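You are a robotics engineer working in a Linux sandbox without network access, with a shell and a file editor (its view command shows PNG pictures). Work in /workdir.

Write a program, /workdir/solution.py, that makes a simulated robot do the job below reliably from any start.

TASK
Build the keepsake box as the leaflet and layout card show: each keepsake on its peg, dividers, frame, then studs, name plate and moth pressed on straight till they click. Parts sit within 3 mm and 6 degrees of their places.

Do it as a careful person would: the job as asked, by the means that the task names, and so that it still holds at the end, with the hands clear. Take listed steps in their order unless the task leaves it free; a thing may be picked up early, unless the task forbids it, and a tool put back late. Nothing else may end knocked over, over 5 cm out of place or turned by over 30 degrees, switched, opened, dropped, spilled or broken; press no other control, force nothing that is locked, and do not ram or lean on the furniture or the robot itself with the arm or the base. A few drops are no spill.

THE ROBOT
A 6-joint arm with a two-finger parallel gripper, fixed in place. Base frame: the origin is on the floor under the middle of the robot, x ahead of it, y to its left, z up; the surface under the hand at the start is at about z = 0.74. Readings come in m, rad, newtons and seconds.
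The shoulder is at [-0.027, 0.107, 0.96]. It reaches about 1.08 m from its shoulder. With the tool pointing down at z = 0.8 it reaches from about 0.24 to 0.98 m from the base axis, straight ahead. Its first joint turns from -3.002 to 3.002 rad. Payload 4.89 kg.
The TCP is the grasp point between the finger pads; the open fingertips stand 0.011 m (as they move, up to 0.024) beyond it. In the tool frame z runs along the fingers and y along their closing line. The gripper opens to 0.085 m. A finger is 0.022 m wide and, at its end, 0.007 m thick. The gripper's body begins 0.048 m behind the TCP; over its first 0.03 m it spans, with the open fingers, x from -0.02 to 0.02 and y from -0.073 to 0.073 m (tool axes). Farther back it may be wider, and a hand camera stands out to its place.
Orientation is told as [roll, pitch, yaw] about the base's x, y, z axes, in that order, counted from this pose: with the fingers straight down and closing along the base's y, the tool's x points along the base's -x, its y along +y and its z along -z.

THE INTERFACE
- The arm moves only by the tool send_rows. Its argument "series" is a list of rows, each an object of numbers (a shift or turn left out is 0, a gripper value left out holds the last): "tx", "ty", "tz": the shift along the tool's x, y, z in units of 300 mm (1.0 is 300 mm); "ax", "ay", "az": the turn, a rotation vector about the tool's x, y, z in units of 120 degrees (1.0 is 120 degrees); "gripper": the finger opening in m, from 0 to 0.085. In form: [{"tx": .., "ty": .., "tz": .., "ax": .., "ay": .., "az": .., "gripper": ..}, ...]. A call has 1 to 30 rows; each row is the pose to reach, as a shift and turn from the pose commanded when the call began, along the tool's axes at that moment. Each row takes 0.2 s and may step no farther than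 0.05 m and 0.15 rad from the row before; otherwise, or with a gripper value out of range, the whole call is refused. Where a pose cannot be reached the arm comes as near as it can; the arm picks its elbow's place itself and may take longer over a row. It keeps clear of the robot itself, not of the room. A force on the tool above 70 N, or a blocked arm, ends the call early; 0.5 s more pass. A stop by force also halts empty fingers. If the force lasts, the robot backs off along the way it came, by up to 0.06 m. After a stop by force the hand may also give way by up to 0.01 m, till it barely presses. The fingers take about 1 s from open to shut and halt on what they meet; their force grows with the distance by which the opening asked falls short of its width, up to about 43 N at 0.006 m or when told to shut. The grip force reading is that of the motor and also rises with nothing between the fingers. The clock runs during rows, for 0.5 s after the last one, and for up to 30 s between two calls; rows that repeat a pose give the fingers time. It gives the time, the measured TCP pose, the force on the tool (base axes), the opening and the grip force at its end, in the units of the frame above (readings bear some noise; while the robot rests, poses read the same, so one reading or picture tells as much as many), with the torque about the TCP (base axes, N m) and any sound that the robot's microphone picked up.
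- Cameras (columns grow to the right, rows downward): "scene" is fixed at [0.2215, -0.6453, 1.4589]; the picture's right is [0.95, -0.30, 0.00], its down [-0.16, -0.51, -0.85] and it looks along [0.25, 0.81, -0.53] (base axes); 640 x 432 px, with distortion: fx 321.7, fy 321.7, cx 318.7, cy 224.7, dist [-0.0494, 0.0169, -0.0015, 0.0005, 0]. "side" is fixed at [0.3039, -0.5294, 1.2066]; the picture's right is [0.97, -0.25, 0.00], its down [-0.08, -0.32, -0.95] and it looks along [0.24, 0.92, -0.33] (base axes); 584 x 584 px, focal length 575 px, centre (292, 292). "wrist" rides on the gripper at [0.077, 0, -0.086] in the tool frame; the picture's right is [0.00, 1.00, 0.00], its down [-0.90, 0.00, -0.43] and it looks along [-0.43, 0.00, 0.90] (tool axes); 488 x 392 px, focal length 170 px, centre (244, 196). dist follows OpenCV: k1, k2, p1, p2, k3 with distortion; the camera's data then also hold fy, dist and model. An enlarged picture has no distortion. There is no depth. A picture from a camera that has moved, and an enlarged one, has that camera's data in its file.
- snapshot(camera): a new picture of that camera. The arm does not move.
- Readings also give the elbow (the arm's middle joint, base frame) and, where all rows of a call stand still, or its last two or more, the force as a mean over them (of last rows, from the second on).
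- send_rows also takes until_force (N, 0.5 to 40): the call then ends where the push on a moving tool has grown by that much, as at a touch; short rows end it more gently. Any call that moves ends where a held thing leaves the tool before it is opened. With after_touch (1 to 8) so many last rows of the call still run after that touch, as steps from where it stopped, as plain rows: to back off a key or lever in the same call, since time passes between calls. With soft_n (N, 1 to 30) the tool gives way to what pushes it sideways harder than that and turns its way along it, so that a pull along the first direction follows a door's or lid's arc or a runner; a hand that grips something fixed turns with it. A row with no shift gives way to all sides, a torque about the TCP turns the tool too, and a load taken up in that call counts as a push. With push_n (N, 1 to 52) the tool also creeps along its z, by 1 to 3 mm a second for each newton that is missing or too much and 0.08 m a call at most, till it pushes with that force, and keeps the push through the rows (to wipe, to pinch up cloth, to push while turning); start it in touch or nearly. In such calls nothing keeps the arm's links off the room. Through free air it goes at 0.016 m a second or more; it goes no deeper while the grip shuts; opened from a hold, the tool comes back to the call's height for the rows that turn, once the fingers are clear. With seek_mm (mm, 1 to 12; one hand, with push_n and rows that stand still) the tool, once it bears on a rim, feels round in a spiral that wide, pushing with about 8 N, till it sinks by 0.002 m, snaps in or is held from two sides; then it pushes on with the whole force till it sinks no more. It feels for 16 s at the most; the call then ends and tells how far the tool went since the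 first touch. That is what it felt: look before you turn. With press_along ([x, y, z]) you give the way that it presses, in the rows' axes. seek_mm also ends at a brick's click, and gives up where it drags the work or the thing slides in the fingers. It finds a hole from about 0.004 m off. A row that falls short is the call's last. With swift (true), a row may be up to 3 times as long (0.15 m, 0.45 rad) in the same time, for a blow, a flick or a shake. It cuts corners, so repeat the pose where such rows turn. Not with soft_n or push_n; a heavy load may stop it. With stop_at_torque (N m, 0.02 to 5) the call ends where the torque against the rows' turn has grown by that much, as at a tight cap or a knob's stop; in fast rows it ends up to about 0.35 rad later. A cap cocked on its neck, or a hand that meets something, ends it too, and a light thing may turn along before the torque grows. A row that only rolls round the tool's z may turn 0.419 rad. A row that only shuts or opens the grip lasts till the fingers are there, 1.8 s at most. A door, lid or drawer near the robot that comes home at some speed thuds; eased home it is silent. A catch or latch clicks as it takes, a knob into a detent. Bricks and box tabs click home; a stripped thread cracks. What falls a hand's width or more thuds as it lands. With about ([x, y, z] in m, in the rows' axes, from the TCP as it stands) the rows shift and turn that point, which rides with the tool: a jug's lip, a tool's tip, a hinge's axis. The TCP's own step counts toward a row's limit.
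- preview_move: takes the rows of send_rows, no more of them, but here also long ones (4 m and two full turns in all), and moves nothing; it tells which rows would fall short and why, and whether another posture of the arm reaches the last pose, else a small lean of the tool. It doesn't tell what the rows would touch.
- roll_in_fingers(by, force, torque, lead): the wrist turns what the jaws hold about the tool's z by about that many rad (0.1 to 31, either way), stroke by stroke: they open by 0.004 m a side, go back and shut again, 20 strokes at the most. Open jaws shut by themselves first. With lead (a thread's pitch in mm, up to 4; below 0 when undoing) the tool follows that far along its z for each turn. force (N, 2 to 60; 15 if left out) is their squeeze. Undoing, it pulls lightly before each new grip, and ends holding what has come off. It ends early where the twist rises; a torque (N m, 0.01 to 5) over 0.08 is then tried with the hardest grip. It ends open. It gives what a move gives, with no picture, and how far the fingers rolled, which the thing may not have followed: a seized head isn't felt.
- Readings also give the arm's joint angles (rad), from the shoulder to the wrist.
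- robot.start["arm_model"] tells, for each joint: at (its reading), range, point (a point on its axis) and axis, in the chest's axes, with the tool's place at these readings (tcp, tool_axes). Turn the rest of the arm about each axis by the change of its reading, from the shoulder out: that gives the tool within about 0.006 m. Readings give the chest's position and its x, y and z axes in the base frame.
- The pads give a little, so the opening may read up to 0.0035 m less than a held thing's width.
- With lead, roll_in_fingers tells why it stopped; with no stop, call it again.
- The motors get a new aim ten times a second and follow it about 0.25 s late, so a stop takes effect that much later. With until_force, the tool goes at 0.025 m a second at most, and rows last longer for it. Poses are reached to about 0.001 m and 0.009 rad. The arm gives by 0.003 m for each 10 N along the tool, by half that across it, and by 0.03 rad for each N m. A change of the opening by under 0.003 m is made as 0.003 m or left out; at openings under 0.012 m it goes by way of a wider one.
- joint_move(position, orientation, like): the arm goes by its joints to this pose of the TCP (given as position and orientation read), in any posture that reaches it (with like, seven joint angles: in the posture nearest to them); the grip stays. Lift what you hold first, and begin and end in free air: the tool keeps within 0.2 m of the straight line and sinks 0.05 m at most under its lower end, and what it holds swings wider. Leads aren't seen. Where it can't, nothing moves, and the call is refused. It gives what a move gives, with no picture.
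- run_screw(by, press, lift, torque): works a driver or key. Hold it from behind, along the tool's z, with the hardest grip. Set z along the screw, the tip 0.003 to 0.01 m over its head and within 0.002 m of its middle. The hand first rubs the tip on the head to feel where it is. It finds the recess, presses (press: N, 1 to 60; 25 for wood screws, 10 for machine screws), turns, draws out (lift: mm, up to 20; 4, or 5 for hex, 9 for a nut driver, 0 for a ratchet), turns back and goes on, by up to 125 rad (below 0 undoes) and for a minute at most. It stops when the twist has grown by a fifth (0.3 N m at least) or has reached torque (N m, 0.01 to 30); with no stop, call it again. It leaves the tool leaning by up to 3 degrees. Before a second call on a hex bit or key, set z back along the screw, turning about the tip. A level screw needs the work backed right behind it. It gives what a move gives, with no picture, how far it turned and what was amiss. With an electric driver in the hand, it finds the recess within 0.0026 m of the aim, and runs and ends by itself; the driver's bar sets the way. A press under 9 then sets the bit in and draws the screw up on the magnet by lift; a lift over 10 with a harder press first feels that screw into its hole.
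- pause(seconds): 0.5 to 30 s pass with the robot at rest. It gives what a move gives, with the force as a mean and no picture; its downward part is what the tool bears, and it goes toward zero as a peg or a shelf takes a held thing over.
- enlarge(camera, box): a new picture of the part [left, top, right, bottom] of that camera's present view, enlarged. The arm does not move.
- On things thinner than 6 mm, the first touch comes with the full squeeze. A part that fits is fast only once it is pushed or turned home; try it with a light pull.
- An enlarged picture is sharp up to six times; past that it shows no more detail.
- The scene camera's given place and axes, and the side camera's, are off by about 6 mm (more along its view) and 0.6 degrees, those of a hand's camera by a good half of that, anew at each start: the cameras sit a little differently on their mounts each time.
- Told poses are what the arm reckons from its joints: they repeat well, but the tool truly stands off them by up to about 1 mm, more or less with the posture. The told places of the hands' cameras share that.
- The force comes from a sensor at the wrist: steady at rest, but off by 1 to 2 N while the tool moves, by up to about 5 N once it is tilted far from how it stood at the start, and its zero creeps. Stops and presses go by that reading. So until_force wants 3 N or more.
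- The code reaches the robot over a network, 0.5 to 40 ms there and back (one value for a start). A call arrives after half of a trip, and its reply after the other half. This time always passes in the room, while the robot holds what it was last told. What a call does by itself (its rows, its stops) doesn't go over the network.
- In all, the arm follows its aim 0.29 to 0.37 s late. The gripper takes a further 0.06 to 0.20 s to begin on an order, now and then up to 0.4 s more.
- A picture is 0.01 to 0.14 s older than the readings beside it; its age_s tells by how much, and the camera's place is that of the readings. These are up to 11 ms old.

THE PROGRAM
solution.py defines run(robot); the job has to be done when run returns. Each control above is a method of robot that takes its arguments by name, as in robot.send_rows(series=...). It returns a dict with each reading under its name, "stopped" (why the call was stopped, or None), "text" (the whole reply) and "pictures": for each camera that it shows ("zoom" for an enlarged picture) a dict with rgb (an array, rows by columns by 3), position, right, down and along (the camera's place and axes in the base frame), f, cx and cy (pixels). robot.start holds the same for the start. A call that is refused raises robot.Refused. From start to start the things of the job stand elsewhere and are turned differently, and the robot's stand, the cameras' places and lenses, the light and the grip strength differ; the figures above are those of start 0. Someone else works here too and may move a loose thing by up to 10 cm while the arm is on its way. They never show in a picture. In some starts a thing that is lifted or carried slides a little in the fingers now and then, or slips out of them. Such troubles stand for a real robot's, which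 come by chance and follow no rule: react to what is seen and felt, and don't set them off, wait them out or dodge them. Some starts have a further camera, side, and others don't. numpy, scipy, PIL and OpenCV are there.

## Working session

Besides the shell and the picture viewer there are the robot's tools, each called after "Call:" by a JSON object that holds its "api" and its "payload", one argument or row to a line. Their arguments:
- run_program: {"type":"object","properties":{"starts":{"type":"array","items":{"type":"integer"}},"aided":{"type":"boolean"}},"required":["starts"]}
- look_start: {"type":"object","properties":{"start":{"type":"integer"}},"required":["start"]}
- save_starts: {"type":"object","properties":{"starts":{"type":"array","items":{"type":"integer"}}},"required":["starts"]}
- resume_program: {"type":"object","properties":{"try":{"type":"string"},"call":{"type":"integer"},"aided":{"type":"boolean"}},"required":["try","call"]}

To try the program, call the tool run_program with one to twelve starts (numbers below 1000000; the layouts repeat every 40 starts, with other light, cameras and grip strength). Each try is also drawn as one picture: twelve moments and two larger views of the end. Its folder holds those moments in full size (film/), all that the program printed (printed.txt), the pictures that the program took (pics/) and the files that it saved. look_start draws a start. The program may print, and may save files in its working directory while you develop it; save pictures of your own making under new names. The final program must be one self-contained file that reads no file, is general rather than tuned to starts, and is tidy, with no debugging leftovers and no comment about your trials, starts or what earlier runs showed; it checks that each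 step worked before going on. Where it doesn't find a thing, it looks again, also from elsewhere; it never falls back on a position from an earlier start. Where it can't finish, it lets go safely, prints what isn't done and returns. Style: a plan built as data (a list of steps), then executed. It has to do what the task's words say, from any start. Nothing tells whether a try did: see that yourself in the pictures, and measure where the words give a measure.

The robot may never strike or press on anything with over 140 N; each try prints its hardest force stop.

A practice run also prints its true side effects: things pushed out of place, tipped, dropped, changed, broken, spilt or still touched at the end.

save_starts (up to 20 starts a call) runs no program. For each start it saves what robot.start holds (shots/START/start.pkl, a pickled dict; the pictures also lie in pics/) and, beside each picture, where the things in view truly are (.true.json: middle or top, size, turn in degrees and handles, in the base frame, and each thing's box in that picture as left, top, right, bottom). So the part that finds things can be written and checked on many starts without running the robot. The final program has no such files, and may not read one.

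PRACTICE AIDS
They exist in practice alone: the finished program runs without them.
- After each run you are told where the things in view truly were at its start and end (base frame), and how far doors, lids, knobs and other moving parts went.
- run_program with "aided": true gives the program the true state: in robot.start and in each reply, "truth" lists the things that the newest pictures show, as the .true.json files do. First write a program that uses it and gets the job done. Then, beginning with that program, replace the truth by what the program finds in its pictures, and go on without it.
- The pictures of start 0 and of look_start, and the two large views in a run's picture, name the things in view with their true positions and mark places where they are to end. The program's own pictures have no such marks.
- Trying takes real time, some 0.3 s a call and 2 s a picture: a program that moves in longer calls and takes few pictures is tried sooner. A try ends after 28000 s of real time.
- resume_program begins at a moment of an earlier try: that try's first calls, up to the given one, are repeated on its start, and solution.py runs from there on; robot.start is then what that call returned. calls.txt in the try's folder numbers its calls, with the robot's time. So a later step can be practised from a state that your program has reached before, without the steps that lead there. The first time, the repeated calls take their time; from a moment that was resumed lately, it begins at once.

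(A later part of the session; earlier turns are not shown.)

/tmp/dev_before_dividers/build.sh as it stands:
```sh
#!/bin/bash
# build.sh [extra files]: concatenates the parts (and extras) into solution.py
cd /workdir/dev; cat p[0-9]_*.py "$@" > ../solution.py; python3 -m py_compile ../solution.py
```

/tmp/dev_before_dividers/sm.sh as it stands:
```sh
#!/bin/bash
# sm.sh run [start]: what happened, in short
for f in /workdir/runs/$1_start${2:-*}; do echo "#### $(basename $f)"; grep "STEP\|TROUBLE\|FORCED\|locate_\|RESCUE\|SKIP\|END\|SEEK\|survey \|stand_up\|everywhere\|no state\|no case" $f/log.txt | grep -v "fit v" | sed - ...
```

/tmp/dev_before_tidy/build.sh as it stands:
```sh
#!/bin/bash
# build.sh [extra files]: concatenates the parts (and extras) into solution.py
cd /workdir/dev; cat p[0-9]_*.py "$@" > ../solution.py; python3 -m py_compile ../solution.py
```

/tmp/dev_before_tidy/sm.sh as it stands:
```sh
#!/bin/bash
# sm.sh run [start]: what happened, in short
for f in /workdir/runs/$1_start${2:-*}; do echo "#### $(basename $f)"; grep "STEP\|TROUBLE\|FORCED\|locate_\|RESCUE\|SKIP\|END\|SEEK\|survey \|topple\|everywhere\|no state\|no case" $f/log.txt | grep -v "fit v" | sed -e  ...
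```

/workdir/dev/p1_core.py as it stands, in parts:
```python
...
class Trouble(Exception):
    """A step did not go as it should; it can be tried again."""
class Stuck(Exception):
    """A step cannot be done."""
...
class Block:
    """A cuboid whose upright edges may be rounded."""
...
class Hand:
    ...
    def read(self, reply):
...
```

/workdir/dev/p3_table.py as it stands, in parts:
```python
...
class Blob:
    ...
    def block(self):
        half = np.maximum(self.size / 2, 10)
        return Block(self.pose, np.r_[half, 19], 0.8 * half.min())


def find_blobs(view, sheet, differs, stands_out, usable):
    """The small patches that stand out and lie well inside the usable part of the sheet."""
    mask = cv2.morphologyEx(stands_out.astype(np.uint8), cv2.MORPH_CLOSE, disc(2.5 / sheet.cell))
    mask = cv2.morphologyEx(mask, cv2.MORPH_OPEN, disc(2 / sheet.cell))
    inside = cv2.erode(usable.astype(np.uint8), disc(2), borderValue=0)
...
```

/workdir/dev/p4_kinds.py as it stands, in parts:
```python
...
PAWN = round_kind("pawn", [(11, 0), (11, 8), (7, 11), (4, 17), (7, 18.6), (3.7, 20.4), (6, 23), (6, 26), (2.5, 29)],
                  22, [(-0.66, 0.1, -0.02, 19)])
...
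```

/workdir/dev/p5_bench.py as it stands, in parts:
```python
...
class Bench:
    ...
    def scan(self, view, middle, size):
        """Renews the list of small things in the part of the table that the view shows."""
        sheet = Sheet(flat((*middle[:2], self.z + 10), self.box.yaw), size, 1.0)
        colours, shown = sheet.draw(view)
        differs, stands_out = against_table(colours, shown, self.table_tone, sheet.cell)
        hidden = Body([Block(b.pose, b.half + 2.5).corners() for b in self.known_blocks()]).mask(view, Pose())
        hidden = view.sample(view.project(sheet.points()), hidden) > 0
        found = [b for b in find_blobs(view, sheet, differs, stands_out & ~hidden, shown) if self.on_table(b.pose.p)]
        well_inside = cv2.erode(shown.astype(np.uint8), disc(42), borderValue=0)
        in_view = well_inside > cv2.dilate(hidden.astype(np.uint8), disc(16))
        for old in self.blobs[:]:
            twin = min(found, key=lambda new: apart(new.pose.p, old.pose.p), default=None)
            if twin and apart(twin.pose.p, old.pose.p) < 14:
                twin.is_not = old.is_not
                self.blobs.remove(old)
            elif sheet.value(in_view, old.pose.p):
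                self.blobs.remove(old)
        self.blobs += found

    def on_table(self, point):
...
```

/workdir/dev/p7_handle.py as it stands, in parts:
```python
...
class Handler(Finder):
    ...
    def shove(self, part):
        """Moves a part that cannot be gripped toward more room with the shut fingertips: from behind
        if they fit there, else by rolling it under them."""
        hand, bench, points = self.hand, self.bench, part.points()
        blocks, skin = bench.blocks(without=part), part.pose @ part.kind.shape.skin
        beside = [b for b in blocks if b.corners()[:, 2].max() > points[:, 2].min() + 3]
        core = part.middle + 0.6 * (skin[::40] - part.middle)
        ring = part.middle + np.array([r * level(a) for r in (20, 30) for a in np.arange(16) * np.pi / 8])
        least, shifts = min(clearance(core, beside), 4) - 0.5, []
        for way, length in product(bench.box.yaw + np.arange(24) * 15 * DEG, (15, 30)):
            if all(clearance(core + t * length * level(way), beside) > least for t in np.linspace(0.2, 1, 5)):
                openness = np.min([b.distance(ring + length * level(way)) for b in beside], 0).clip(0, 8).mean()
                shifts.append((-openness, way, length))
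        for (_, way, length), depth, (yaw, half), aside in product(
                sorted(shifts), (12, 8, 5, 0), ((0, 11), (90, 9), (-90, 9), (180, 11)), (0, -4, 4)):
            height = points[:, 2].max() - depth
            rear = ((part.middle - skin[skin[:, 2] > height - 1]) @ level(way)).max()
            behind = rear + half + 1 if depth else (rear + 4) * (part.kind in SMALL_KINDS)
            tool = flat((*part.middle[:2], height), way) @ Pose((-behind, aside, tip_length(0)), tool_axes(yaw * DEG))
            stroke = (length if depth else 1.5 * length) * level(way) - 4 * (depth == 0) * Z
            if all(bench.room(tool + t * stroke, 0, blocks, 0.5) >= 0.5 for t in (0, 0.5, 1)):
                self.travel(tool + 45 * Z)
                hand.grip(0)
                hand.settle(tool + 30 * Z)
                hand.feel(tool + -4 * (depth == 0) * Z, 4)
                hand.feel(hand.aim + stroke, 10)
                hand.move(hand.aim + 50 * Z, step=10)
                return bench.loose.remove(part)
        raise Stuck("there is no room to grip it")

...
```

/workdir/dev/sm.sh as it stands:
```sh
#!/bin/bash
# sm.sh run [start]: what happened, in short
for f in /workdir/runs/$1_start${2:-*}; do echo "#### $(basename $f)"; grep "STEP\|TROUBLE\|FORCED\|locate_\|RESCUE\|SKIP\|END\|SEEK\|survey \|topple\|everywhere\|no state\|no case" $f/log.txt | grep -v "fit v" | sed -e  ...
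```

```bash
cd /workdir && python3 - <<'E'
def sub(p,old,new):
    s=open(p).read(); assert s.count(old)==1,(p,old); open(p,'w').write(s.replace(old,new))
sub('dev/p3_table.py','''        return Block(self.pose, np.r_[half, 19], 0.8 * half.min())
''','''        return Block(self.pose, np.r_[half, 19], 0.8 * half.min())

    @property
    def is_dull(self):
        """Whether it is dark and has no hue: a shadow, unless it is the black pawn."""
        return self.tone[0] < -0.45 and np.linalg.norm(self.tone[1:]) < 0.08
''')
sub('dev/p5_bench.py','''        self.blobs += found
''','''        pawn_built = any(part.kind is PAWN for part in self.built)
        self.blobs = [b for b in self.blobs + found if not (pawn_built and b.is_dull)]
''')
sub('dev/p7_handle.py','raise Stuck("there is no room to grip it")','raise Trouble("there is no room to grip it")')
E
cat dev/t_drop.py dev/t_4.py; sed -n 290,442p dev/p1_core.py
```

```text
# ======== practice of the recovery: lets parts fall on purpose
def _dropper(step,rng,p_box,tilts):
    place=step.place; done=[0]
    def w(self,seat):
        if done[0]: return place(self,seat)
        done[0]=1; h=self.hand; box=self.bench.box; kind=self.held.kind
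        for _ in range(200):
            if rng.random()<p_box: pt=box@(rng.uniform(-75,75),rng.uniform(-55,55),0) if kind in SMALL_KINDS else seat.p+rng.normal(size=3)*15
            else: t=rng.uniform(0.0,0.7); pt=h.pose.p*(1-t)+seat.p*t
            if kind in CAPS and (np.abs(box.inv()@pt)[:2]<(150,130)).all(): continue
            a=rng.choice(tilts)*DEG
            R=(turn(rng.normal()*0.3*Z)@h.aim.R@turn(a*X*rng.choice([-1,1]))) if kind not in SMALL_KINDS or rng.random()<0.3 else h.aim.R@turn(-a*Y*np.sign(1))
            if kind in SMALL_KINDS and (R@CAMERA.p)[2]<50: R=h.aim.R@turn(a*Y)
            tool=Pose(pt-R@self.held.middle,R)
            pts=np.vstack([hand_points(round(h.gap+20))[::5]]+[b.skin(6) for b in self.held.blocks()])
            tool=tool+(12-self.bench.headroom(tool@pts))*Z
            if self.bench.room(tool,h.gap+20,self.bench.blocks())>=6: break
        self.travel(tool); _log('  FORCED DROP at',_pp(self.bench,self.carried()))
        h.grip(min(85,h.gap+20)); h.grip(0); h.holding=False
        raise Trouble('forced drop')
    step.place=w
def _go(b,steps):
    for i in steps:
        try: b.do(PLAN[i])
        except Stuck as e:
            print('SKIP',PLAN[i].kind.name,e); _log('SKIP',e)
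            if b.held: b.give_up()
    b.record_box(); _log('END real %.0f'%(_time.time()-_t0)); print('built',len(b.bench.built),'clicks',b.hand.clicks)
def _resume(robot,run_,call):
    r=_Robot(robot); b,d=_restore(run_,call,r); aim=b.hand.aim; b.hand.read(robot.start); _NSTEP[0]=d['step']
    if d['why']=='free_hand':
        rb=Builder.record_box; first=[1]; astray=b.astray
        def rec(s):
            if not first[0]: return rb(s)
            first[0]=0
        Builder.record_box=rec
        fd=Builder.find; once=[1]
        def find(s,k):
            if once[0]: once[0]=0; s.astray=astray; raise Trouble('resumed')
            return fd(s,k)
        Builder.find=find
    return b,d['step']
# ======== practice of the recovery: lets parts fall on the move, at random moments after the lift
def run(robot):
    b=Builder(_Robot(robot)); b.get_bearings(); b.survey()
    rng=np.random.default_rng(int(abs(b.bench.box.p[0])*1000)); left=[None]; count={}
    close_on=Builder.close_on; send=Hand.send
    def _close(s,part,grip):
        left[0]=None; close_on(s,part,grip); n=count.get(_NSTEP[0],0)
        if rng.random()<(0.55,0.2,0)[min(n,2)]: left[0]=int(rng.uniform(1,42))
    def _send(h,poses,gap=None,**o):
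        if left[0] is None or not h.holding or gap is not None or o: return send(h,poses,gap,**o)
        if left[0]>=len(poses): left[0]-=len(poses); return send(h,poses,gap,**o)
        k=left[0]; left[0]=None; count[_NSTEP[0]]=count.get(_NSTEP[0],0)+1
        if k>0 and not send(h,poses[:k]): return False
        _log('  FORCED DROP at',_pp(b.bench,b.carried())); h.holding=False
        rest=(poses[k:]+poses[-1:]*3)[:4]; send(h,rest,min(85,max(13,h.gap+12))); send(h,[h.aim+20*Z]); send(h,[h.aim],0)
        h.holding=False; h.stopped='the part slipped out (forced)'; return False
    Builder.close_on=_close; Hand.send=_send
    import builtins; pr=builtins.print
    globals()['print']=lambda *a,**k: pr(*a,**k) if 'file' in k or 'forced' not in str(a) else None
    _go(b,range(20)); print('drops',sum(count.values()))
        if "force" not in self.stopped:
            raise Trouble("a move was stopped: " + self.stopped)
        return True

    def seek(self):
        """Feels round in a small spiral till what the tool bears on lets it sink."""
        held = self.holding
        self.read(self.robot.send_rows(series=[{"tz": 0.0}] * 5, push_n=8, seek_mm=3))
        self.aim = self.pose
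        if held and not self.holding:
            raise Trouble(self.stopped)

    def ease(self):
        """Takes the pressure off whatever the tool bears on."""
        if np.linalg.norm(self.aim.p - self.pose.p) > 1:
            self.move(self.pose)

    def grip(self, gap):
        """Opens the fingers to this gap; with 0 they shut on what is between them."""
        self.holding = False
        self.send([self.aim], gap)
        self.holding = gap == 0 and self.gap > 2


# ---------------------------------------------------------------- the hand's camera

PICTURE = np.array([488.0, 392.0])
FOCAL = 169.5


class View:
    """One picture with the place it was taken from."""

    def __init__(self, picture, hand, eye):
        self.eye, self.tool, self.gap = eye, hand.pose, hand.gap
        axes = np.array([picture["right"], picture["down"], picture["along"]]).T
        self.told = Pose(1000 * np.array(picture["position"]), turn(rotvec(axes)))
        self.f = picture["f"]
        self.centre = np.array([picture["cx"], picture["cy"]]) - 0.5
        self.rgb = picture["rgb"]
        self.smooth = cv2.GaussianBlur(self.rgb.astype(np.float32), (0, 0), 0.8)
        self.open = np.ones(self.rgb.shape[:2], np.uint8)
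        for part in finger_blocks(hand.gap) + BODY_BLOCKS[:1]:
            self.cover(Block(self.tool @ part.pose, part.half + 1.0).corners())

    @property
    def pose(self):
        return self.told @ self.eye.error

    def cover(self, corners):
        """Marks what lies behind this convex body as hidden."""
        hull = cv2.convexHull(np.clip(self.project(corners), -3e4, 3e4).astype(np.int32))
        cv2.fillConvexPoly(self.open, hull, 0)

    def project(self, points):
        pose = self.pose
        q = (np.asarray(points) - pose.p) @ pose.R
        return self.centre + self.f * q[..., :2] / np.maximum(q[..., 2:], 1.0)

    def scale(self, point):
        """Pixels to a mm at this point."""
        pose = self.pose
        return self.f / max((point - pose.p) @ pose.R[:, 2], 1.0)

    def sample(self, uv, image=None):
        uv, image = np.asarray(uv, np.float32), self.smooth if image is None else image
        shape = uv.shape[:-1] + image.shape[2:]
        if uv.size == 0:
            return np.zeros(shape, image.dtype)
        return cv2.remap(image, uv.reshape(-1, uv.shape[-2], 2), None, cv2.INTER_LINEAR).reshape(shape)

    def sees(self, uv):
        return self.sample(uv, self.open) > 0

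    def edges(self, uv, normals, reach, key=None):
        """The strongest edge along each normal within reach. With a key, the colour
        weighted by it has to fall along the normal."""
        steps = np.linspace(-1, 1, 2 * int(min(reach, 15) * 2 + 2) + 1) * (reach + 1)
        line = uv[:, None] + steps[:, None] * normals[:, None]
        along = normals[:, None, ::-1] * (1, -1)
        colours = sum(self.sample(line + k * along) for k in (-1.2, 0, 1.2)) / 3
        fall = (colours[:, :-2] - colours[:, 2:]) / (steps[2] - steps[0])
        strength = np.linalg.norm(fall, axis=2) if key is None else fall @ unit(np.array(key, float))
        steps = steps[1:-1]
        best = 1 + np.argmax((strength * np.exp(-0.5 * (steps / reach) ** 2))[:, 1:-1], 1)
        a, b, c = (strength[np.arange(len(uv)), best + k] for k in (-1, 0, 1))
        peak = np.clip(0.5 * (a - c) / np.minimum(a - 2 * b + c, -1e-6), -1, 1)
        offset = steps[best] + peak * (steps[1] - steps[0])
        seen = self.sees(line).all(1)
        return uv + offset[:, None] * normals, seen, seen & (b > 2.5) & (b >= a) & (b >= c)


@dataclass
class Sheet:
    """A level grid of square cells around a pose, to see pictures from above."""
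    pose: Pose
    size: tuple
    cell: float

    def point(self, column, row):
        shape = np.array(self.size) // self.cell
        x, y = (column - (shape[0] - 1) / 2) * self.cell, (row - (shape[1] - 1) / 2) * self.cell
        return self.pose @ np.stack([x, y, np.zeros_like(x)], -1)

    def points(self):
        return self.point(*np.meshgrid(*(np.arange(s // self.cell) for s in self.size)))

    def value(self, image, point):
        """What an image on this grid holds at the point; 0 beyond the grid."""
        column, row = ((self.pose.inv() @ point)[:2] + np.array(self.size) / 2) // self.cell
        return image[int(row), int(column)] if 0 <= row < image.shape[0] and 0 <= column < image.shape[1] else 0

    def seen_from(self, view, image):
        """An image on this grid as the view would show it."""
        corners = np.array(list(product((0.0, 9.0), repeat=2)))
        inside = corners + ((self.pose.inv() @ view.pose.p)[:2] + np.array(self.size) / 2) / self.cell
        warp = cv2.getPerspectiveTransform(np.float32(inside), np.float32(view.project(self.point(*inside.T))))
        return cv2.warpPerspective(image, warp, view.open.shape[::-1])

    def draw(self, view):
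        """The view's colours on the grid, and which cells it shows."""
        uv = view.project(self.points())
        return view.sample(uv), view.sample(uv, cv2.erode(view.open, np.ones((3, 3)), borderValue=0)) > 0


class Eye:
    """The hand's camera; `error` is how it truly sits, counted from how it is told."""

    def __init__(self, robot, hand):
        self.robot, self.hand = robot, hand
        self.error = Pose()

    def wide(self):
        return View(self.robot.snapshot(camera="wrist")["pictures"]["wrist"], self.hand, self)

    def close(self, points):
        """An enlarged picture that takes in these points."""
        q = (self.hand.pose @ CAMERA @ self.error).inv() @ np.array(points)
        uv = np.clip(PICTURE / 2 + FOCAL * q[:, :2] / np.maximum(q[:, 2:], 1.0), 0, PICTURE)
        half = PICTURE / 2 * np.clip((np.ptp(uv, axis=0) / PICTURE).max(), 1 / 6, 0.98)
        middle = np.clip((uv.min(0) + uv.max(0)) / 2, half, PICTURE - half)
        box = [float(v) for v in np.r_[middle - half, middle + half]]
        return View(self.robot.enlarge(camera="wrist", box=box)["pictures"]["zoom"], self.hand, self)

    def near(self, point, radius):
        return self.close(point + radius * np.r_[np.eye(3)[:2], -np.eye(3)[:2]])


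def camera_at(point, axes):
    """The tool pose with these axes that puts the camera at this point."""
    return Pose(point - axes @ CAMERA.p, axes)
```

```bash
cd /workdir && for s in 120 124 136 139; do echo "=== $s"; bash dev/sm.sh 037 $s | grep -v "FORCED\|forced" | grep -B3 -A2 "fell short\|0 mm wide" | cut -c1-170 | head -40; done
```

```text
=== 120
[1178] == STEP 14 stud
[1222] locate_small v420-423 [-100. 79. 62.] tilt 169 pit -1 yaw 145 score 0.5 cpu 5
[1225] grip 22.6 w 16.2 lean 40 play 12 RESCUE then 60 -> tilt 69
[1234] !! TROUBLE in pick what the fingers closed on is 0 mm wide
[1255] locate_small v431-434 [-100. 79. 62.] tilt 168 pit 0 yaw -174 score 0.5 cpu 6
[1264] locate_small v435-438 [256. 60. 20.] tilt 94 pit -0 yaw -179 score -0.0 cpu 3
[1267] grip 25.9 w 16.2 lean 15 play 12 RESCUE then 60 -> tilt 94
[1274] !! TROUBLE in pick what the fingers closed on is 0 mm wide
[1294] locate_small v446-449 [-100. 79. 63.] tilt 178 pit -2 yaw 66 score 0.5 cpu 5
[1303] locate_small v450-453 [256. 60. 20.] tilt 92 pit -0 yaw -178 score -0.1 cpu 3
[1306] grip 24.0 w 16.0 lean 48 play 12 RESCUE then 60 -> tilt 70
[1314] !! TROUBLE in pick what the fingers closed on is 0 mm wide
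[1333] locate_small v461-464 [-99. 82. 55.] tilt 158 pit 2 yaw -16 score 0.5 cpu 5
[1342] locate_small v465-468 [256. 60. 20.] tilt 92 pit -0 yaw -178 score -0.0 cpu 4
=== 124
=== 136
=== 139
[545] locate_big v195-198 [ 286. -135. 2.] tilt 90 pit -0 yaw -0 score 0.7 cpu 4
[547] grip 8.0 w 31.0 lean 0 play 14 RESCUE then 0 -> tilt 90
[555] topple
[564] !! TROUBLE in travel a move was stopped: the arm fell short
[578] locate_big v201-204 [ 285. -135. 15.] tilt 0 pit 0 yaw 0 score 0.7 cpu 3
[608] locate_big v210-213 [ 1. 18. 41.] tilt 96 pit -0 yaw -0 score 0.7 cpu 3
[611] grip 2.0 w 31.0 lean 0 play 14 RESCUE then 0 -> tilt 90
[619] topple
[627] !! TROUBLE in travel a move was stopped: the arm fell short
[641] locate_big v216-219 [ 286. -135. 15.] tilt 0 pit 0 yaw -0 score 0.7 cpu 3
[664] == STEP 10 long divider
--
[765] locate_big v251-254 [ 243. -181. 3.] tilt 96 pit -0 yaw -28 score 0.8 cpu 4
[767] grip 8.0 w 31.0 lean 0 play 14 RESCUE then 0 -> tilt 90
[775] topple
[784] !! TROUBLE in travel a move was stopped: the arm fell short
[798] locate_big v257-260 [ 261. -135. 15.] tilt 0 pit -0 yaw 15 score 0.8 cpu 5
[821] == STEP 12 short divider
```

```bash
cd /workdir
bash dev/build.sh shim.py t_drop.py t_4.py && wc -l solution.py
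```

```text
2414 solution.py
```

Call:
{"api": "run_program", "payload": {
  "starts": [121,125,129,134,137,138]
}}

```text
start 121: the program ran to its end; ended at 2211 s after 1376 calls; force stops 0; side effects: none; picture: runs/038_start121/film.png
truly, at the start (base frame, m): long divider middle [0.876, 0.223, 0.76], turned -45.0 degrees; short divider middle [0.851, 0.198, 0.76], turned -45.0 degrees; long divider middle [0.925, 0.273, 0.76], turned -45.0 degrees; short divider middle [0.901, 0.248, 0.76], turned -45.0 degrees; red thread reel middle [0.899, -0.003, 0.754], turned -26.0 degrees; silver thimble middle [0.837, 0.079, 0.752], turned 82.0 degrees; blue melon bead middle [0.849, -0.036, 0.75], turned -42.0 degrees; chess pawn middle [0.601, 0.141, 0.755], turned -23.0 degrees; clay flower middle [0.799, -0.01, 0.751], turned -59.0 degrees; brass bell middle [0.726, 0.149, 0.754], turned 149.0 degrees; wooden acorn middle [0.681, 0.112, 0.754], turned -108.0 degrees; china drawer pull middle [0.741, 0.22, 0.752], turned 95.0 degrees; green thread bobbin middle [0.788, 0.058, 0.75], turned 155.0 degrees; face frame middle [0.347, 0.595, 0.746], turned -18.0 degrees; corner stud middle [0.594, 0.552, 0.745], turned -115.0 degrees; corner stud middle [0.526, 0.536, 0.745], turned -147.0 degrees
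truly, at the end (base frame, m): long divider middle [0.636, 0.354, 0.761], turned 135.0 degrees; short divider middle [0.595, 0.359, 0.761], turned 45.0 degrees; long divider middle [0.6, 0.318, 0.761], turned -45.0 degrees; short divider middle [0.64, 0.313, 0.761], turned 45.0 degrees; red thread reel middle [0.609, 0.418, 0.76], turned 35.0 degrees; silver thimble middle [0.654, 0.372, 0.757], turned 110.0 degrees; blue melon bead middle [0.7, 0.327, 0.756], turned 16.0 degrees; chess pawn middle [0.572, 0.382, 0.76], turned 17.0 degrees; clay flower middle [0.618, 0.336, 0.757], turned -29.0 degrees; brass bell middle [0.663, 0.291, 0.76], turned 138.0 degrees; wooden acorn middle [0.536, 0.346, 0.759], turned -64.0 degrees; china drawer pull middle [0.582, 0.301, 0.758], turned -153.0 degrees; green thread bobbin middle [0.627, 0.255, 0.756], turned -165.0 degrees; face frame middle [0.618, 0.336, 0.784], turned -45.0 degrees; corner stud middle [0.632, 0.209, 0.796], turned 14.0 degrees; corner stud middle [0.745, 0.322, 0.796], turned 163.0 degrees
built 20 clicks 6
drops 12

start 125: the program ran to its end; ended at 3912 s after 2232 calls; force stops 0; side effects: none; picture: runs/038_start125/film.png
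truly, at the start (base frame, m): long divider middle [0.735, 0.364, 0.76], turned -45.0 degrees; short divider middle [0.71, 0.339, 0.76], turned -45.0 degrees; long divider middle [0.784, 0.414, 0.76], turned -45.0 degrees; short divider middle [0.759, 0.389, 0.76], turned -45.0 degrees; red thread reel middle [0.862, 0.439, 0.754], turned 30.0 degrees; silver thimble middle [0.567, 0.355, 0.752], turned 30.0 degrees; blue melon bead middle [0.749, 0.172, 0.75], turned -159.0 degrees; chess pawn middle [0.57, 0.286, 0.755], turned -100.0 degrees; clay flower middle [0.612, 0.219, 0.751], turned -146.0 degrees; brass bell middle [0.459, 0.289, 0.754], turned -105.0 degrees; wooden acorn middle [0.684, 0.522, 0.754], turned -85.0 degrees; china drawer pull middle [0.676, 0.297, 0.752], turned 38.0 degrees; green thread bobbin middle [0.613, 0.382, 0.75], turned -147.0 degrees; face frame middle [0.168, 0.707, 0.746], turned 145.0 degrees; corner stud middle [0.475, 0.661, 0.745], turned -123.0 degrees; corner stud middle [0.608, 0.601, 0.745], turned 81.0 degrees
truly, at the end (base frame, m): long divider middle [0.495, 0.496, 0.761], turned -44.0 degrees; short divider middle [0.454, 0.5, 0.761], turned 46.0 degrees; long divider middle [0.459, 0.46, 0.761], turned -44.0 degrees; short divider middle [0.5, 0.456, 0.761], turned 46.0 degrees; red thread reel middle [0.467, 0.559, 0.76], turned -24.0 degrees; silver thimble middle [0.513, 0.514, 0.757], turned 87.0 degrees; blue melon bead middle [0.558, 0.47, 0.756], turned -57.0 degrees; chess pawn middle [0.431, 0.522, 0.76], turned -79.0 degrees; clay flower middle [0.477, 0.478, 0.757], turned -73.0 degrees; brass bell middle [0.523, 0.433, 0.76], turned -61.0 degrees; wooden acorn middle [0.395, 0.486, 0.759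], turned -72.0 degrees; china drawer pull middle [0.442, 0.441, 0.758], turned 51.0 degrees; green thread bobbin middle [0.487, 0.396, 0.756], turned 45.0 degrees; face frame middle [0.477, 0.477, 0.784], turned -44.0 degrees; corner stud middle [0.35, 0.49, 0.796], turned 151.0 degrees; corner stud middle [0.493, 0.351, 0.796], turned 33.0 degrees
SKIP short divider it was not found
stud: what the fingers closed on is 0 mm wide
SKIP name plate it could not be set upright
built 18 clicks 5
drops 16

start 129: the program ran to its end; ended at 2587 s after 1575 calls; force stops 0; side effects: none; picture: runs/038_start129/film.png
truly, at the start (base frame, m): long divider middle [0.876, 0.365, 0.76], turned -45.0 degrees; short divider middle [0.851, 0.34, 0.76], turned -45.0 degrees; long divider middle [0.925, 0.414, 0.76], turned -45.0 degrees; short divider middle [0.901, 0.389, 0.76], turned -45.0 degrees; red thread reel middle [0.712, 0.23, 0.754], turned 111.0 degrees; silver thimble middle [0.833, 0.14, 0.752], turned 121.0 degrees; blue melon bead middle [0.517, 0.386, 0.75], turned 13.0 degrees; chess pawn middle [0.737, 0.292, 0.755], turned -143.0 degrees; clay flower middle [0.842, 0.23, 0.751], turned -81.0 degrees; brass bell middle [0.685, 0.333, 0.754], turned 168.0 degrees; wooden acorn middle [0.605, 0.262, 0.754], turned 3.0 degrees; china drawer pull middle [0.798, 0.476, 0.752], turned 58.0 degrees; green thread bobbin middle [0.643, 0.3, 0.75], turned 33.0 degrees; face frame middle [0.395, 0.632, 0.746], turned -46.0 degrees; corner stud middle [0.528, 0.737, 0.745], turned 172.0 degrees; corner stud middle [0.433, 0.808, 0.745], turned -42.0 degrees
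truly, at the end (base frame, m): long divider middle [0.637, 0.496, 0.761], turned 135.0 degrees; short divider middle [0.596, 0.5, 0.761], turned 45.0 degrees; long divider middle [0.601, 0.46, 0.761], turned -45.0 degrees; short divider middle [0.642, 0.455, 0.761], turned 45.0 degrees; red thread reel middle [0.61, 0.558, 0.76], turned -11.0 degrees; silver thimble middle [0.655, 0.513, 0.757], turned 133.0 degrees; blue melon bead middle [0.7, 0.468, 0.756], turned 27.0 degrees; chess pawn middle [0.574, 0.523, 0.76], turned -104.0 degrees; clay flower middle [0.619, 0.477, 0.757], turned -120.0 degrees; brass bell middle [0.665, 0.432, 0.76], turned -176.0 degrees; wooden acorn middle [0.538, 0.486, 0.759], turned -133.0 degrees; china drawer pull middle [0.583, 0.441, 0.758], turned 66.0 degrees; green thread bobbin middle [0.629, 0.396, 0.756], turned 95.0 degrees; face frame middle [0.619, 0.477, 0.784], turned 135.0 degrees; corner stud middle [0.604, 0.604, 0.796], turned 178.0 degrees; corner stud middle [0.746, 0.464, 0.796], turned -94.0 degrees
stud: what the fingers closed on is 0 mm wide
built 20 clicks 6
drops 15

start 134: the program ran to its end; ended at 13539 s after 7349 calls; force stops 2, the hardest at 76 N; side effects: sb pawn on the floor; picture: runs/038_start134/film.png
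truly, at the start (base frame, m): long divider middle [0.841, 0.187, 0.76], turned -45.0 degrees; short divider middle [0.816, 0.163, 0.76], turned -45.0 degrees; long divider middle [0.89, 0.237, 0.76], turned -45.0 degrees; short divider middle [0.865, 0.212, 0.76], turned -45.0 degrees; red thread reel middle [0.473, 0.225, 0.754], turned -164.0 degrees; silver thimble middle [0.826, 0.088, 0.752], turned 96.0 degrees; blue melon bead middle [0.901, 0.055, 0.75], turned -40.0 degrees; chess pawn middle [0.739, -0.062, 0.755], turned 13.0 degrees; clay flower middle [0.752, 0.162, 0.751], turned 122.0 degrees; brass bell middle [0.742, 0.344, 0.754], turned -51.0 degrees; wooden acorn middle [0.574, 0.117, 0.754], turned -39.0 degrees; china drawer pull middle [0.695, -0.017, 0.752], turned -139.0 degrees; green thread bobbin middle [0.701, 0.194, 0.75], turned -74.0 degrees; face frame middle [0.344, 0.46, 0.746], turned -37.0 degrees; corner stud middle [0.462, 0.529, 0.745], turned -57.0 degrees; corner stud middle [0.544, 0.501, 0.745], turned 85.0 degrees
truly, at the end (base frame, m): 
 place
frame: it is not seen in its place
frame: it is not seen in its place
frame: it is not seen in its place
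frame: it does not go down over the pins
frame: it is not seen in its place
frame: it is not seen in its place
frame: it is not seen in its place
SKIP frame it is not seen in its place
stud: it is not seen in its place
stud: a move was stopped: the arm fell short
stud: it does not click
stud: there is no room to grip it
stud: there is no room to grip it
stud: there is no room to grip it
stud: there is no room to grip it
stud: there is no room to grip it
stud: there is no room to grip it
stud: there is no room to grip it
stud: there is no room to grip it
stud: there is no room to grip it
stud: there is no room to grip it
stud: there is no room to grip it
SKIP stud there is no room to grip it
stud: there is no room to grip it
stud: there is no room to grip it
stud: there is no room to grip it
stud: there is no room to grip it
stud: there is no room to grip it
stud: there is no room to grip it
stud: there is no room to grip it
stud: there is no room to grip it
stud: there is no room to grip it
stud: there is no room to grip it
stud: there is no room to grip it
stud: there is no room to grip it
stud: there is no room to grip it
SKIP stud there is no room to grip it
stud: it is not seen in its place
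stud: what the fingers closed on is 0 mm wide
stud: there is no room to grip it
stud: there is no room to grip it
stud: there is no room to grip it
stud: there is no room to grip it
stud: there is no room to grip it
stud: there is no room to grip it
stud: there is no room to grip it
stud: there is no room to grip it
stud: there is no room to grip it
stud: there is no room to grip it
stud: there is no room to grip it
stud: there is no room to grip it
SKIP stud there is no room to grip it
stud: what the fingers closed on is 0 mm wide
stud: there is no room to grip it
stud: there is no room to grip it
stud: there is no room to grip it
stud: there is no room to grip it
stud: there is no room to grip it
stud: there is no room to grip it
stud: there is no room to grip it
stud: there is no room to grip it
stud: there is no room to grip it
stud: there is no room to grip it
stud: there is no room to grip it
stud: there is no room to grip it
stud: there is no room to grip it
SKIP stud there is no room to grip it
name plate: it is not seen in its place
name plate: it does not click
SKIP name plate it was not found
SKIP moth it was not found
built 2 clicks 0
drops 15

start 137: the program ran to its end; ended at 2669 s after 1594 calls; force stops 0; side effects: none; picture: runs/038_start137/film.png
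truly, at the start (base frame, m): long divider middle [0.805, 0.364, 0.76], turned -45.0 degrees; short divider middle [0.781, 0.34, 0.76], turned -45.0 degrees; long divider middle [0.855, 0.414, 0.76], turned -45.0 degrees; short divider middle [0.83, 0.389, 0.76], turned -45.0 degrees; red thread reel middle [0.56, 0.285, 0.754], turned 39.0 degrees; silver thimble middle [0.84, 0.187, 0.752], turned 93.0 degrees; blue melon bead middle [0.627, 0.31, 0.75], turned -142.0 degrees; chess pawn middle [0.723, 0.299, 0.755], turned -4.0 degrees; clay flower middle [0.965, 0.339, 0.751], turned 39.0 degrees; brass bell middle [0.74, 0.24, 0.754], turned -114.0 degrees; wooden acorn middle [0.661, 0.54, 0.754], turned -166.0 degrees; china drawer pull middle [0.633, 0.212, 0.752], turned -126.0 degrees; green thread bobbin middle [0.641, 0.364, 0.75], turned 45.0 degrees; face frame middle [0.273, 0.739, 0.746], turned 158.0 degrees; corner stud middle [0.513, 0.701, 0.745], turned 26.0 degrees; corner stud middle [0.431, 0.659, 0.745], turned 85.0 degrees
truly, at the end (base frame, m): long divider middle [0.565, 0.495, 0.761], turned -45.0 degrees; short divider middle [0.524, 0.499, 0.761], turned 45.0 degrees; long divider middle [0.529, 0.459, 0.761], turned -45.0 degrees; short divider middle [0.57, 0.455, 0.761], turned 45.0 degrees; red thread reel middle [0.538, 0.558, 0.76], turned 173.0 degrees; silver thimble middle [0.584, 0.514, 0.757], turned -108.0 degrees; blue melon bead middle [0.629, 0.469, 0.756], turned -114.0 degrees; chess pawn middle [0.503, 0.523, 0.76], turned 33.0 degrees; clay flower middle [0.547, 0.477, 0.757], turned 60.0 degrees; brass bell middle [0.593, 0.433, 0.76], turned 175.0 degrees; wooden acorn middle [0.467, 0.487, 0.759], turned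 -33.0 degrees; china drawer pull middle [0.512, 0.441, 0.758], turned -101.0 degrees; green thread bobbin middle [0.557, 0.396, 0.756], turned 94.0 degrees; face frame middle [0.548, 0.477, 0.784], turned 135.0 degrees; corner stud middle [0.675, 0.463, 0.796], turned 54.0 degrees; corner stud middle [0.533, 0.605, 0.796], turned 103.0 degrees
thimble: a move was stopped: the part slipped out
stud: it is not between the fingers
name plate: a move was stopped: the part slipped out
built 20 clicks 6
drops 11

start 138: the program ran to its end; ended at 1656 s after 1024 calls; force stops 0; side effects: none; picture: runs/038_start138/film.png
truly, at the start (base frame, m): long divider middle [0.77, 0.4, 0.76], turned -45.0 degrees; short divider middle [0.745, 0.375, 0.76], turned -45.0 degrees; long divider middle [0.819, 0.449, 0.76], turned -45.0 degrees; short divider middle [0.795, 0.425, 0.76], turned -45.0 degrees; red thread reel middle [0.553, 0.326, 0.754], turned 29.0 degrees; silver thimble middle [0.659, 0.268, 0.752], turned -15.0 degrees; blue melon bead middle [0.459, 0.374, 0.75], turned 34.0 degrees; chess pawn middle [0.722, 0.23, 0.755], turned -21.0 degrees; clay flower middle [0.606, 0.383, 0.751], turned -140.0 degrees; brass bell middle [0.604, 0.305, 0.754], turned 170.0 degrees; wooden acorn middle [0.738, 0.3, 0.754], turned -88.0 degrees; china drawer pull middle [0.345, 0.467, 0.752], turned 27.0 degrees; green thread bobbin middle [0.647, 0.592, 0.75], turned -59.0 degrees; face frame middle [0.217, 0.733, 0.746], turned 121.0 degrees; corner stud middle [0.363, 0.816, 0.745], turned -126.0 degrees; corner stud middle [0.312, 0.909, 0.745], turned -56.0 degrees
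truly, at the end (base frame, m): long divider middle [0.53, 0.53, 0.761], turned 135.0 degrees; short divider middle [0.49, 0.535, 0.761], turned 45.0 degrees; long divider middle [0.495, 0.494, 0.761], turned -45.0 degrees; short divider middle [0.535, 0.49, 0.761], turned 45.0 degrees; red thread reel middle [0.504, 0.594, 0.76], turned 44.0 degrees; silver thimble middle [0.548, 0.548, 0.757], turned 11.0 degrees; blue melon bead middle [0.594, 0.503, 0.756], turned 51.0 degrees; chess pawn middle [0.468, 0.557, 0.76], turned 14.0 degrees; clay flower middle [0.512, 0.512, 0.757], turned -89.0 degrees; brass bell middle [0.558, 0.467, 0.76], turned 138.0 degrees; wooden acorn middle [0.431, 0.521, 0.759], turned -108.0 degrees; china drawer pull middle [0.477, 0.476, 0.758], turned 15.0 degrees; green thread bobbin middle [0.522, 0.431, 0.756], turned -61.0 degrees; face frame middle [0.513, 0.512, 0.784], turned -45.0 degrees; corner stud middle [0.498, 0.639, 0.796], turned -134.0 degrees; corner stud middle [0.527, 0.385, 0.796], turned -40.0 degrees
reel: it is no longer where it was seen
long divider: it is not between the fingers
built 20 clicks 6
drops 8
```

```bash
cd /workdir; bash dev/sm.sh 038 134 | cut -c1-150 | head -70
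```

```text
#### 038_start134
[50] survey 15 blobs 2 boards True ['frame', 'short divider', 'long divider', 'short divider', 'long divider']
[50] == STEP 0 reel
[72] FORCED DROP at [-64. 52. 42.] tilt 0 pit -0 yaw -104
[75] !! TROUBLE in thread_on a move was stopped: the part slipped out (forced)
[94] locate_small v42-45 [-65. 60. 28.] tilt 162 pit 6 yaw 7 score 0.7 cpu 4
[96] grip 3.7 w 24.0 lean 40 play 12 RESCUE then 55 -> tilt 3
[131] locate_small v53-56 [-219. 153. 14.] tilt 179 pit 1 yaw 85 score 0.9 cpu 3
[156] == STEP 1 thimble
[183] FORCED DROP at [77. 51. 82.] tilt 0 pit 0 yaw -172
[186] !! TROUBLE in travel a move was stopped: the part slipped out (forced)
[206] locate_small v81-84 [10. 47. 15.] tilt 96 pit -1 yaw -176 score 0.9 cpu 3
[208] grip 9.0 w 20.0 lean 15 play 12 RESCUE then 60 -> tilt 21
[219] !! TROUBLE in travel a move was stopped: the part slipped out
[239] locate_small v92-95 [37. 7. 15.] tilt 90 pit -0 yaw -157 score 0.1 cpu 3
[248] locate_small v96-99 [ 9. 59. 19.] tilt 62 pit -1 yaw -113 score 0.1 cpu 4
[257] locate_small v100-103 [ 43. -43. 14.] tilt 86 pit -0 yaw -175 score 0.2 cpu 3
[266] locate_small v104-107 [-116. 13. 10.] tilt 89 pit 0 yaw -172 score 0.2 cpu 3
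[309] survey 12 blobs 2 boards True ['frame', 'short divider', 'long divider', 'short divider', 'long divider']
[328] search_everywhere
[354] locate_small v155-158 [33. 6. 15.] tilt 87 pit 0 yaw 163 score 0.1 cpu 3
[363] locate_small v159-162 [ 1. 61. 48.] tilt 16 pit 2 yaw -56 score 0.0 cpu 3
[372] locate_small v163-166 [ 40. -45. 13.] tilt 88 pit -0 yaw 165 score 0.2 cpu 3
[381] locate_small v167-170 [78. -1. 30.] tilt 147 pit -2 yaw 65 score -0.5 cpu 6
[390] locate_small v171-174 [-117. 13. 12.] tilt 70 pit 3 yaw -162 score 0.2 cpu 3
[405] locate_small v175-178 [-236. 211. 16.] tilt 175 pit -4 yaw 65 score 0.1 cpu 2
[415] locate_small v179-182 [-247. 77. 15.] tilt 176 pit -2 yaw 66 score 0.1 cpu 2
[424] locate_small v183-186 [-170. 115. 15.] tilt 177 pit -1 yaw 85 score 0.2 cpu 2
[433] locate_small v187-190 [ -99. -148. 15.] tilt 179 pit -1 yaw 45 score 0.1 cpu 3
[442] locate_small v191-194 [ 365. -148. 15.] tilt 4 pit -4 yaw 86 score 0.2 cpu 2
[451] locate_small v195-198 [ 306. -147. 15.] tilt 71 pit -0 yaw 65 score 0.3 cpu 2
[451] SKIP it was not found
[451] == STEP 2 bead
[469] FORCED DROP at [279. 54. 79.] tilt 0 pit 0 yaw -133
[472] !! TROUBLE in travel a move was stopped: the part slipped out (forced)
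[491] locate_small v210-213 [211. 17. 9.] tilt 4 pit 3 yaw 84 score -2.4 cpu 3
[500] locate_small v214-217 [249. 86. 16.] tilt 47 pit 0 yaw -74 score -3.3 cpu 7
[511] locate_small v218-221 [291. 87. 37.] tilt 45 pit -0 yaw 86 score -2.6 cpu 8
[545] survey 11 blobs 2 boards True ['frame', 'short divider', 'long divider', 'short divider', 'long divider']
[545] search_everywhere
[572] locate_small v251-254 [211. 17. 9.] tilt 6 pit 2 yaw 44 score -2.4 cpu 3
[583] locate_small v255-258 [251. 64. 14.] tilt 50 pit 6 yaw -80 score -3.2 cpu 4
[592] locate_small v259-262 [296. 84. 16.] tilt 24 pit -1 yaw 107 score -1.7 cpu 5
[602] locate_small v263-266 [313. 87. 32.] tilt 46 pit 3 yaw 102 score -2.3 cpu 4
[611] locate_small v267-270 [ 366. -147. 6.] tilt 1 pit 0 yaw 45 score -1.2 cpu 2
[620] locate_small v271-274 [ 303. -147. 17.] tilt 20 pit -5 yaw 147 score -1.4 cpu 4
[630] locate_small v275-278 [-241. 75. 7.] tilt 69 pit -2 yaw 147 score -1.4 cpu 3
[644] locate_small v279-282 [-230. 211. 6.] tilt 69 pit 1 yaw -18 score -1.5 cpu 6
[653] locate_small v283-286 [-163. 112. 8.] tilt 70 pit -0 yaw 146 score -1.4 cpu 3
[662] locate_small v287-290 [ -95. -144. 3.] tilt 41 pit -1 yaw -135 score -1.5 cpu 2
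[662] SKIP it was not found
[662] == STEP 3 pawn
[680] FORCED DROP at [139. -65. 83.] tilt 0 pit -0 yaw -131
[683] !! TROUBLE in travel a move was stopped: the part slipped out (forced)
[702] locate_small v302-305 [ 125. -138. 14.] tilt 2 pit -1 yaw 85 score -0.7 cpu 3
[711] locate_small v306-309 [211. 18. 10.] tilt 21 pit 2 yaw -35 score -0.2 cpu 3
[720] locate_small v310-313 [168. 107. 17.] tilt 18 pit -6 yaw -72 score 0.1 cpu 5
[730] locate_small v314-317 [245. 65. 17.] tilt 42 pit 1 yaw -135 score -0.0 cpu 5
[764] survey 12 blobs 2 boards True ['frame', 'long divider', 'short divider', 'long divider']
[764] search_everywhere
[791] locate_small v347-350 [ 125. -138. 13.] tilt 2 pit -1 yaw 64 score -0.8 cpu 4
[800] locate_small v351-354 [211. 18. 11.] tilt 20 pit 2 yaw -16 score -0.1 cpu 3
[810] locate_small v355-358 [228. 79. 24.] tilt 29 pit 3 yaw 4 score 0.2 cpu 5
[819] locate_small v359-362 [244. 81. 19.] tilt 65 pit 0 yaw -56 score -0.1 cpu 3
[828] locate_small v363-366 [292. 83. 22.] tilt 24 pit 2 yaw -55 score 0.2 cpu 4
[838] locate_small v367-370 [-245. 72. 13.] tilt 131 pit -0 yaw -155 score 0.1 cpu 4
[847] locate_small v371-374 [-162. 115. 10.] tilt 115 pit -0 yaw -77 score 0.1 cpu 3
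[856] locate_small v375-378 [317. 88. 44.] tilt 2 pit -1 yaw 44 score 0.1 cpu 3
[870] locate_small v379-382 [-232. 216. 10.] tilt 114 pit 1 yaw -32 score 0.1 cpu 3
[879] locate_small v383-386 [ -93. -145. 10.] tilt 115 pit -0 yaw -56 score 0.1 cpu 3
```

```bash
cd /workdir && bash dev/sm.sh 038 125 | cut -c1-150 | awk '/STEP 11/,/STEP 13/' | head -40; echo ......; bash dev/sm.sh 038 125 | cut -c1-150 | awk '/STEP 18/,/STEP 19/' | head -50
```

```text
[961] == STEP 11 short divider
[992] == STEP 12 short divider
[1020] FORCED DROP at [32. -0. 60.] tilt 0 pit -0 yaw 92
[1032] locate_big v346-349 [-172. 3. 74.] tilt 71 pit 5 yaw 86 score -0.6 cpu 3
[1041] locate_big v350-353 [ -27. -231. 78.] tilt 36 pit -10 yaw 11 score -0.8 cpu 4
[1085] survey 6 blobs 2 boards True ['frame']
[1096] search_everywhere
[1104] locate_big v382-385 [ 258. -131. 68.] tilt 43 pit 0 yaw 47 score -0.8 cpu 3
[1113] locate_big v386-389 [ -25. -243. 69.] tilt 32 pit -8 yaw 16 score -0.8 cpu 3
[1122] locate_big v390-393 [-119. -284. 86.] tilt 34 pit -13 yaw 24 score -0.8 cpu 3
[1131] locate_big v394-397 [-415. -302. 70.] tilt 153 pit 4 yaw 16 score -0.8 cpu 2
[1140] locate_big v398-401 [-175. 285. 81.] tilt 37 pit -18 yaw 47 score 0.4 cpu 3
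[1148] locate_big v402-405 [-150. 78. 39.] tilt 34 pit -1 yaw 4 score -0.3 cpu 3
[1157] locate_big v406-409 [-150. -7. 31.] tilt 100 pit 21 yaw -53 score -0.0 cpu 3
[1166] locate_big v410-413 [ 99. -39. 78.] tilt 37 pit 12 yaw 74 score -0.3 cpu 3
[1175] locate_big v414-417 [167. 188. 75.] tilt 165 pit 11 yaw 80 score -0.3 cpu 2
[1184] locate_big v418-421 [467. 155. 79.] tilt 26 pit -11 yaw -7 score -0.8 cpu 3
[1193] locate_big v422-425 [-69. -25. 80.] tilt 39 pit -14 yaw 71 score -0.2 cpu 3
[1193] SKIP it was not found
[1193] == STEP 13 frame
......
[1765] == STEP 18 name plate
[1782] FORCED DROP at [ -29. -130. 88.] tilt 0 pit 0 yaw -0
[1785] !! TROUBLE in travel a move was stopped: the part slipped out (forced)
[1800] locate_small v631-634 [ -33. -122. 9.] tilt 89 pit 0 yaw -3 score 1.0 cpu 8
[1802] grip 11.4 w 63.4 lean 0 play 12 RESCUE then 48 -> tilt 41
[1828] locate_small v640-643 [-125. -137. 4.] tilt 0 pit 0 yaw -15 score 1.0 cpu 6
[1860] locate_small v651-654 [-124. -134. 5.] tilt 0 pit -0 yaw -15 score 1.0 cpu 6
[1893] locate_small v662-665 [-124. -135. 5.] tilt 0 pit -0 yaw -15 score 1.0 cpu 6
[1926] locate_small v673-676 [-125. -134. 4.] tilt 1 pit -0 yaw -15 score 1.0 cpu 6
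[1959] locate_small v684-687 [-123. -134. 5.] tilt 0 pit -0 yaw -15 score 1.0 cpu 6
[1992] locate_small v695-698 [-125. -134. 4.] tilt 1 pit 0 yaw -15 score 0.9 cpu 6
[2025] locate_small v706-709 [-123. -134. 4.] tilt 0 pit -0 yaw -15 score 1.0 cpu 6
[2056] locate_small v717-720 [-123. -134. 4.] tilt 0 pit -0 yaw -15 score 1.0 cpu 6
[2087] locate_small v728-731 [-123. -134. 5.] tilt 0 pit 0 yaw -15 score 1.0 cpu 6
[2120] locate_small v739-742 [-124. -134. 4.] tilt 1 pit -0 yaw -16 score 0.9 cpu 6
[2153] locate_small v750-753 [-124. -135. 4.] tilt 0 pit 0 yaw -15 score 1.0 cpu 6
[2186] locate_small v761-764 [-124. -135. 5.] tilt 0 pit 0 yaw -15 score 1.0 cpu 6
[2204] SKIP it could not be set upright
[2204] == STEP 19 moth
```

```bash
cd /workdir && python3 dev/v.py 4 0.8 038:134:92,93,94,95,210,211,212,213,302,303,304,305
```

```text
(no output)
```

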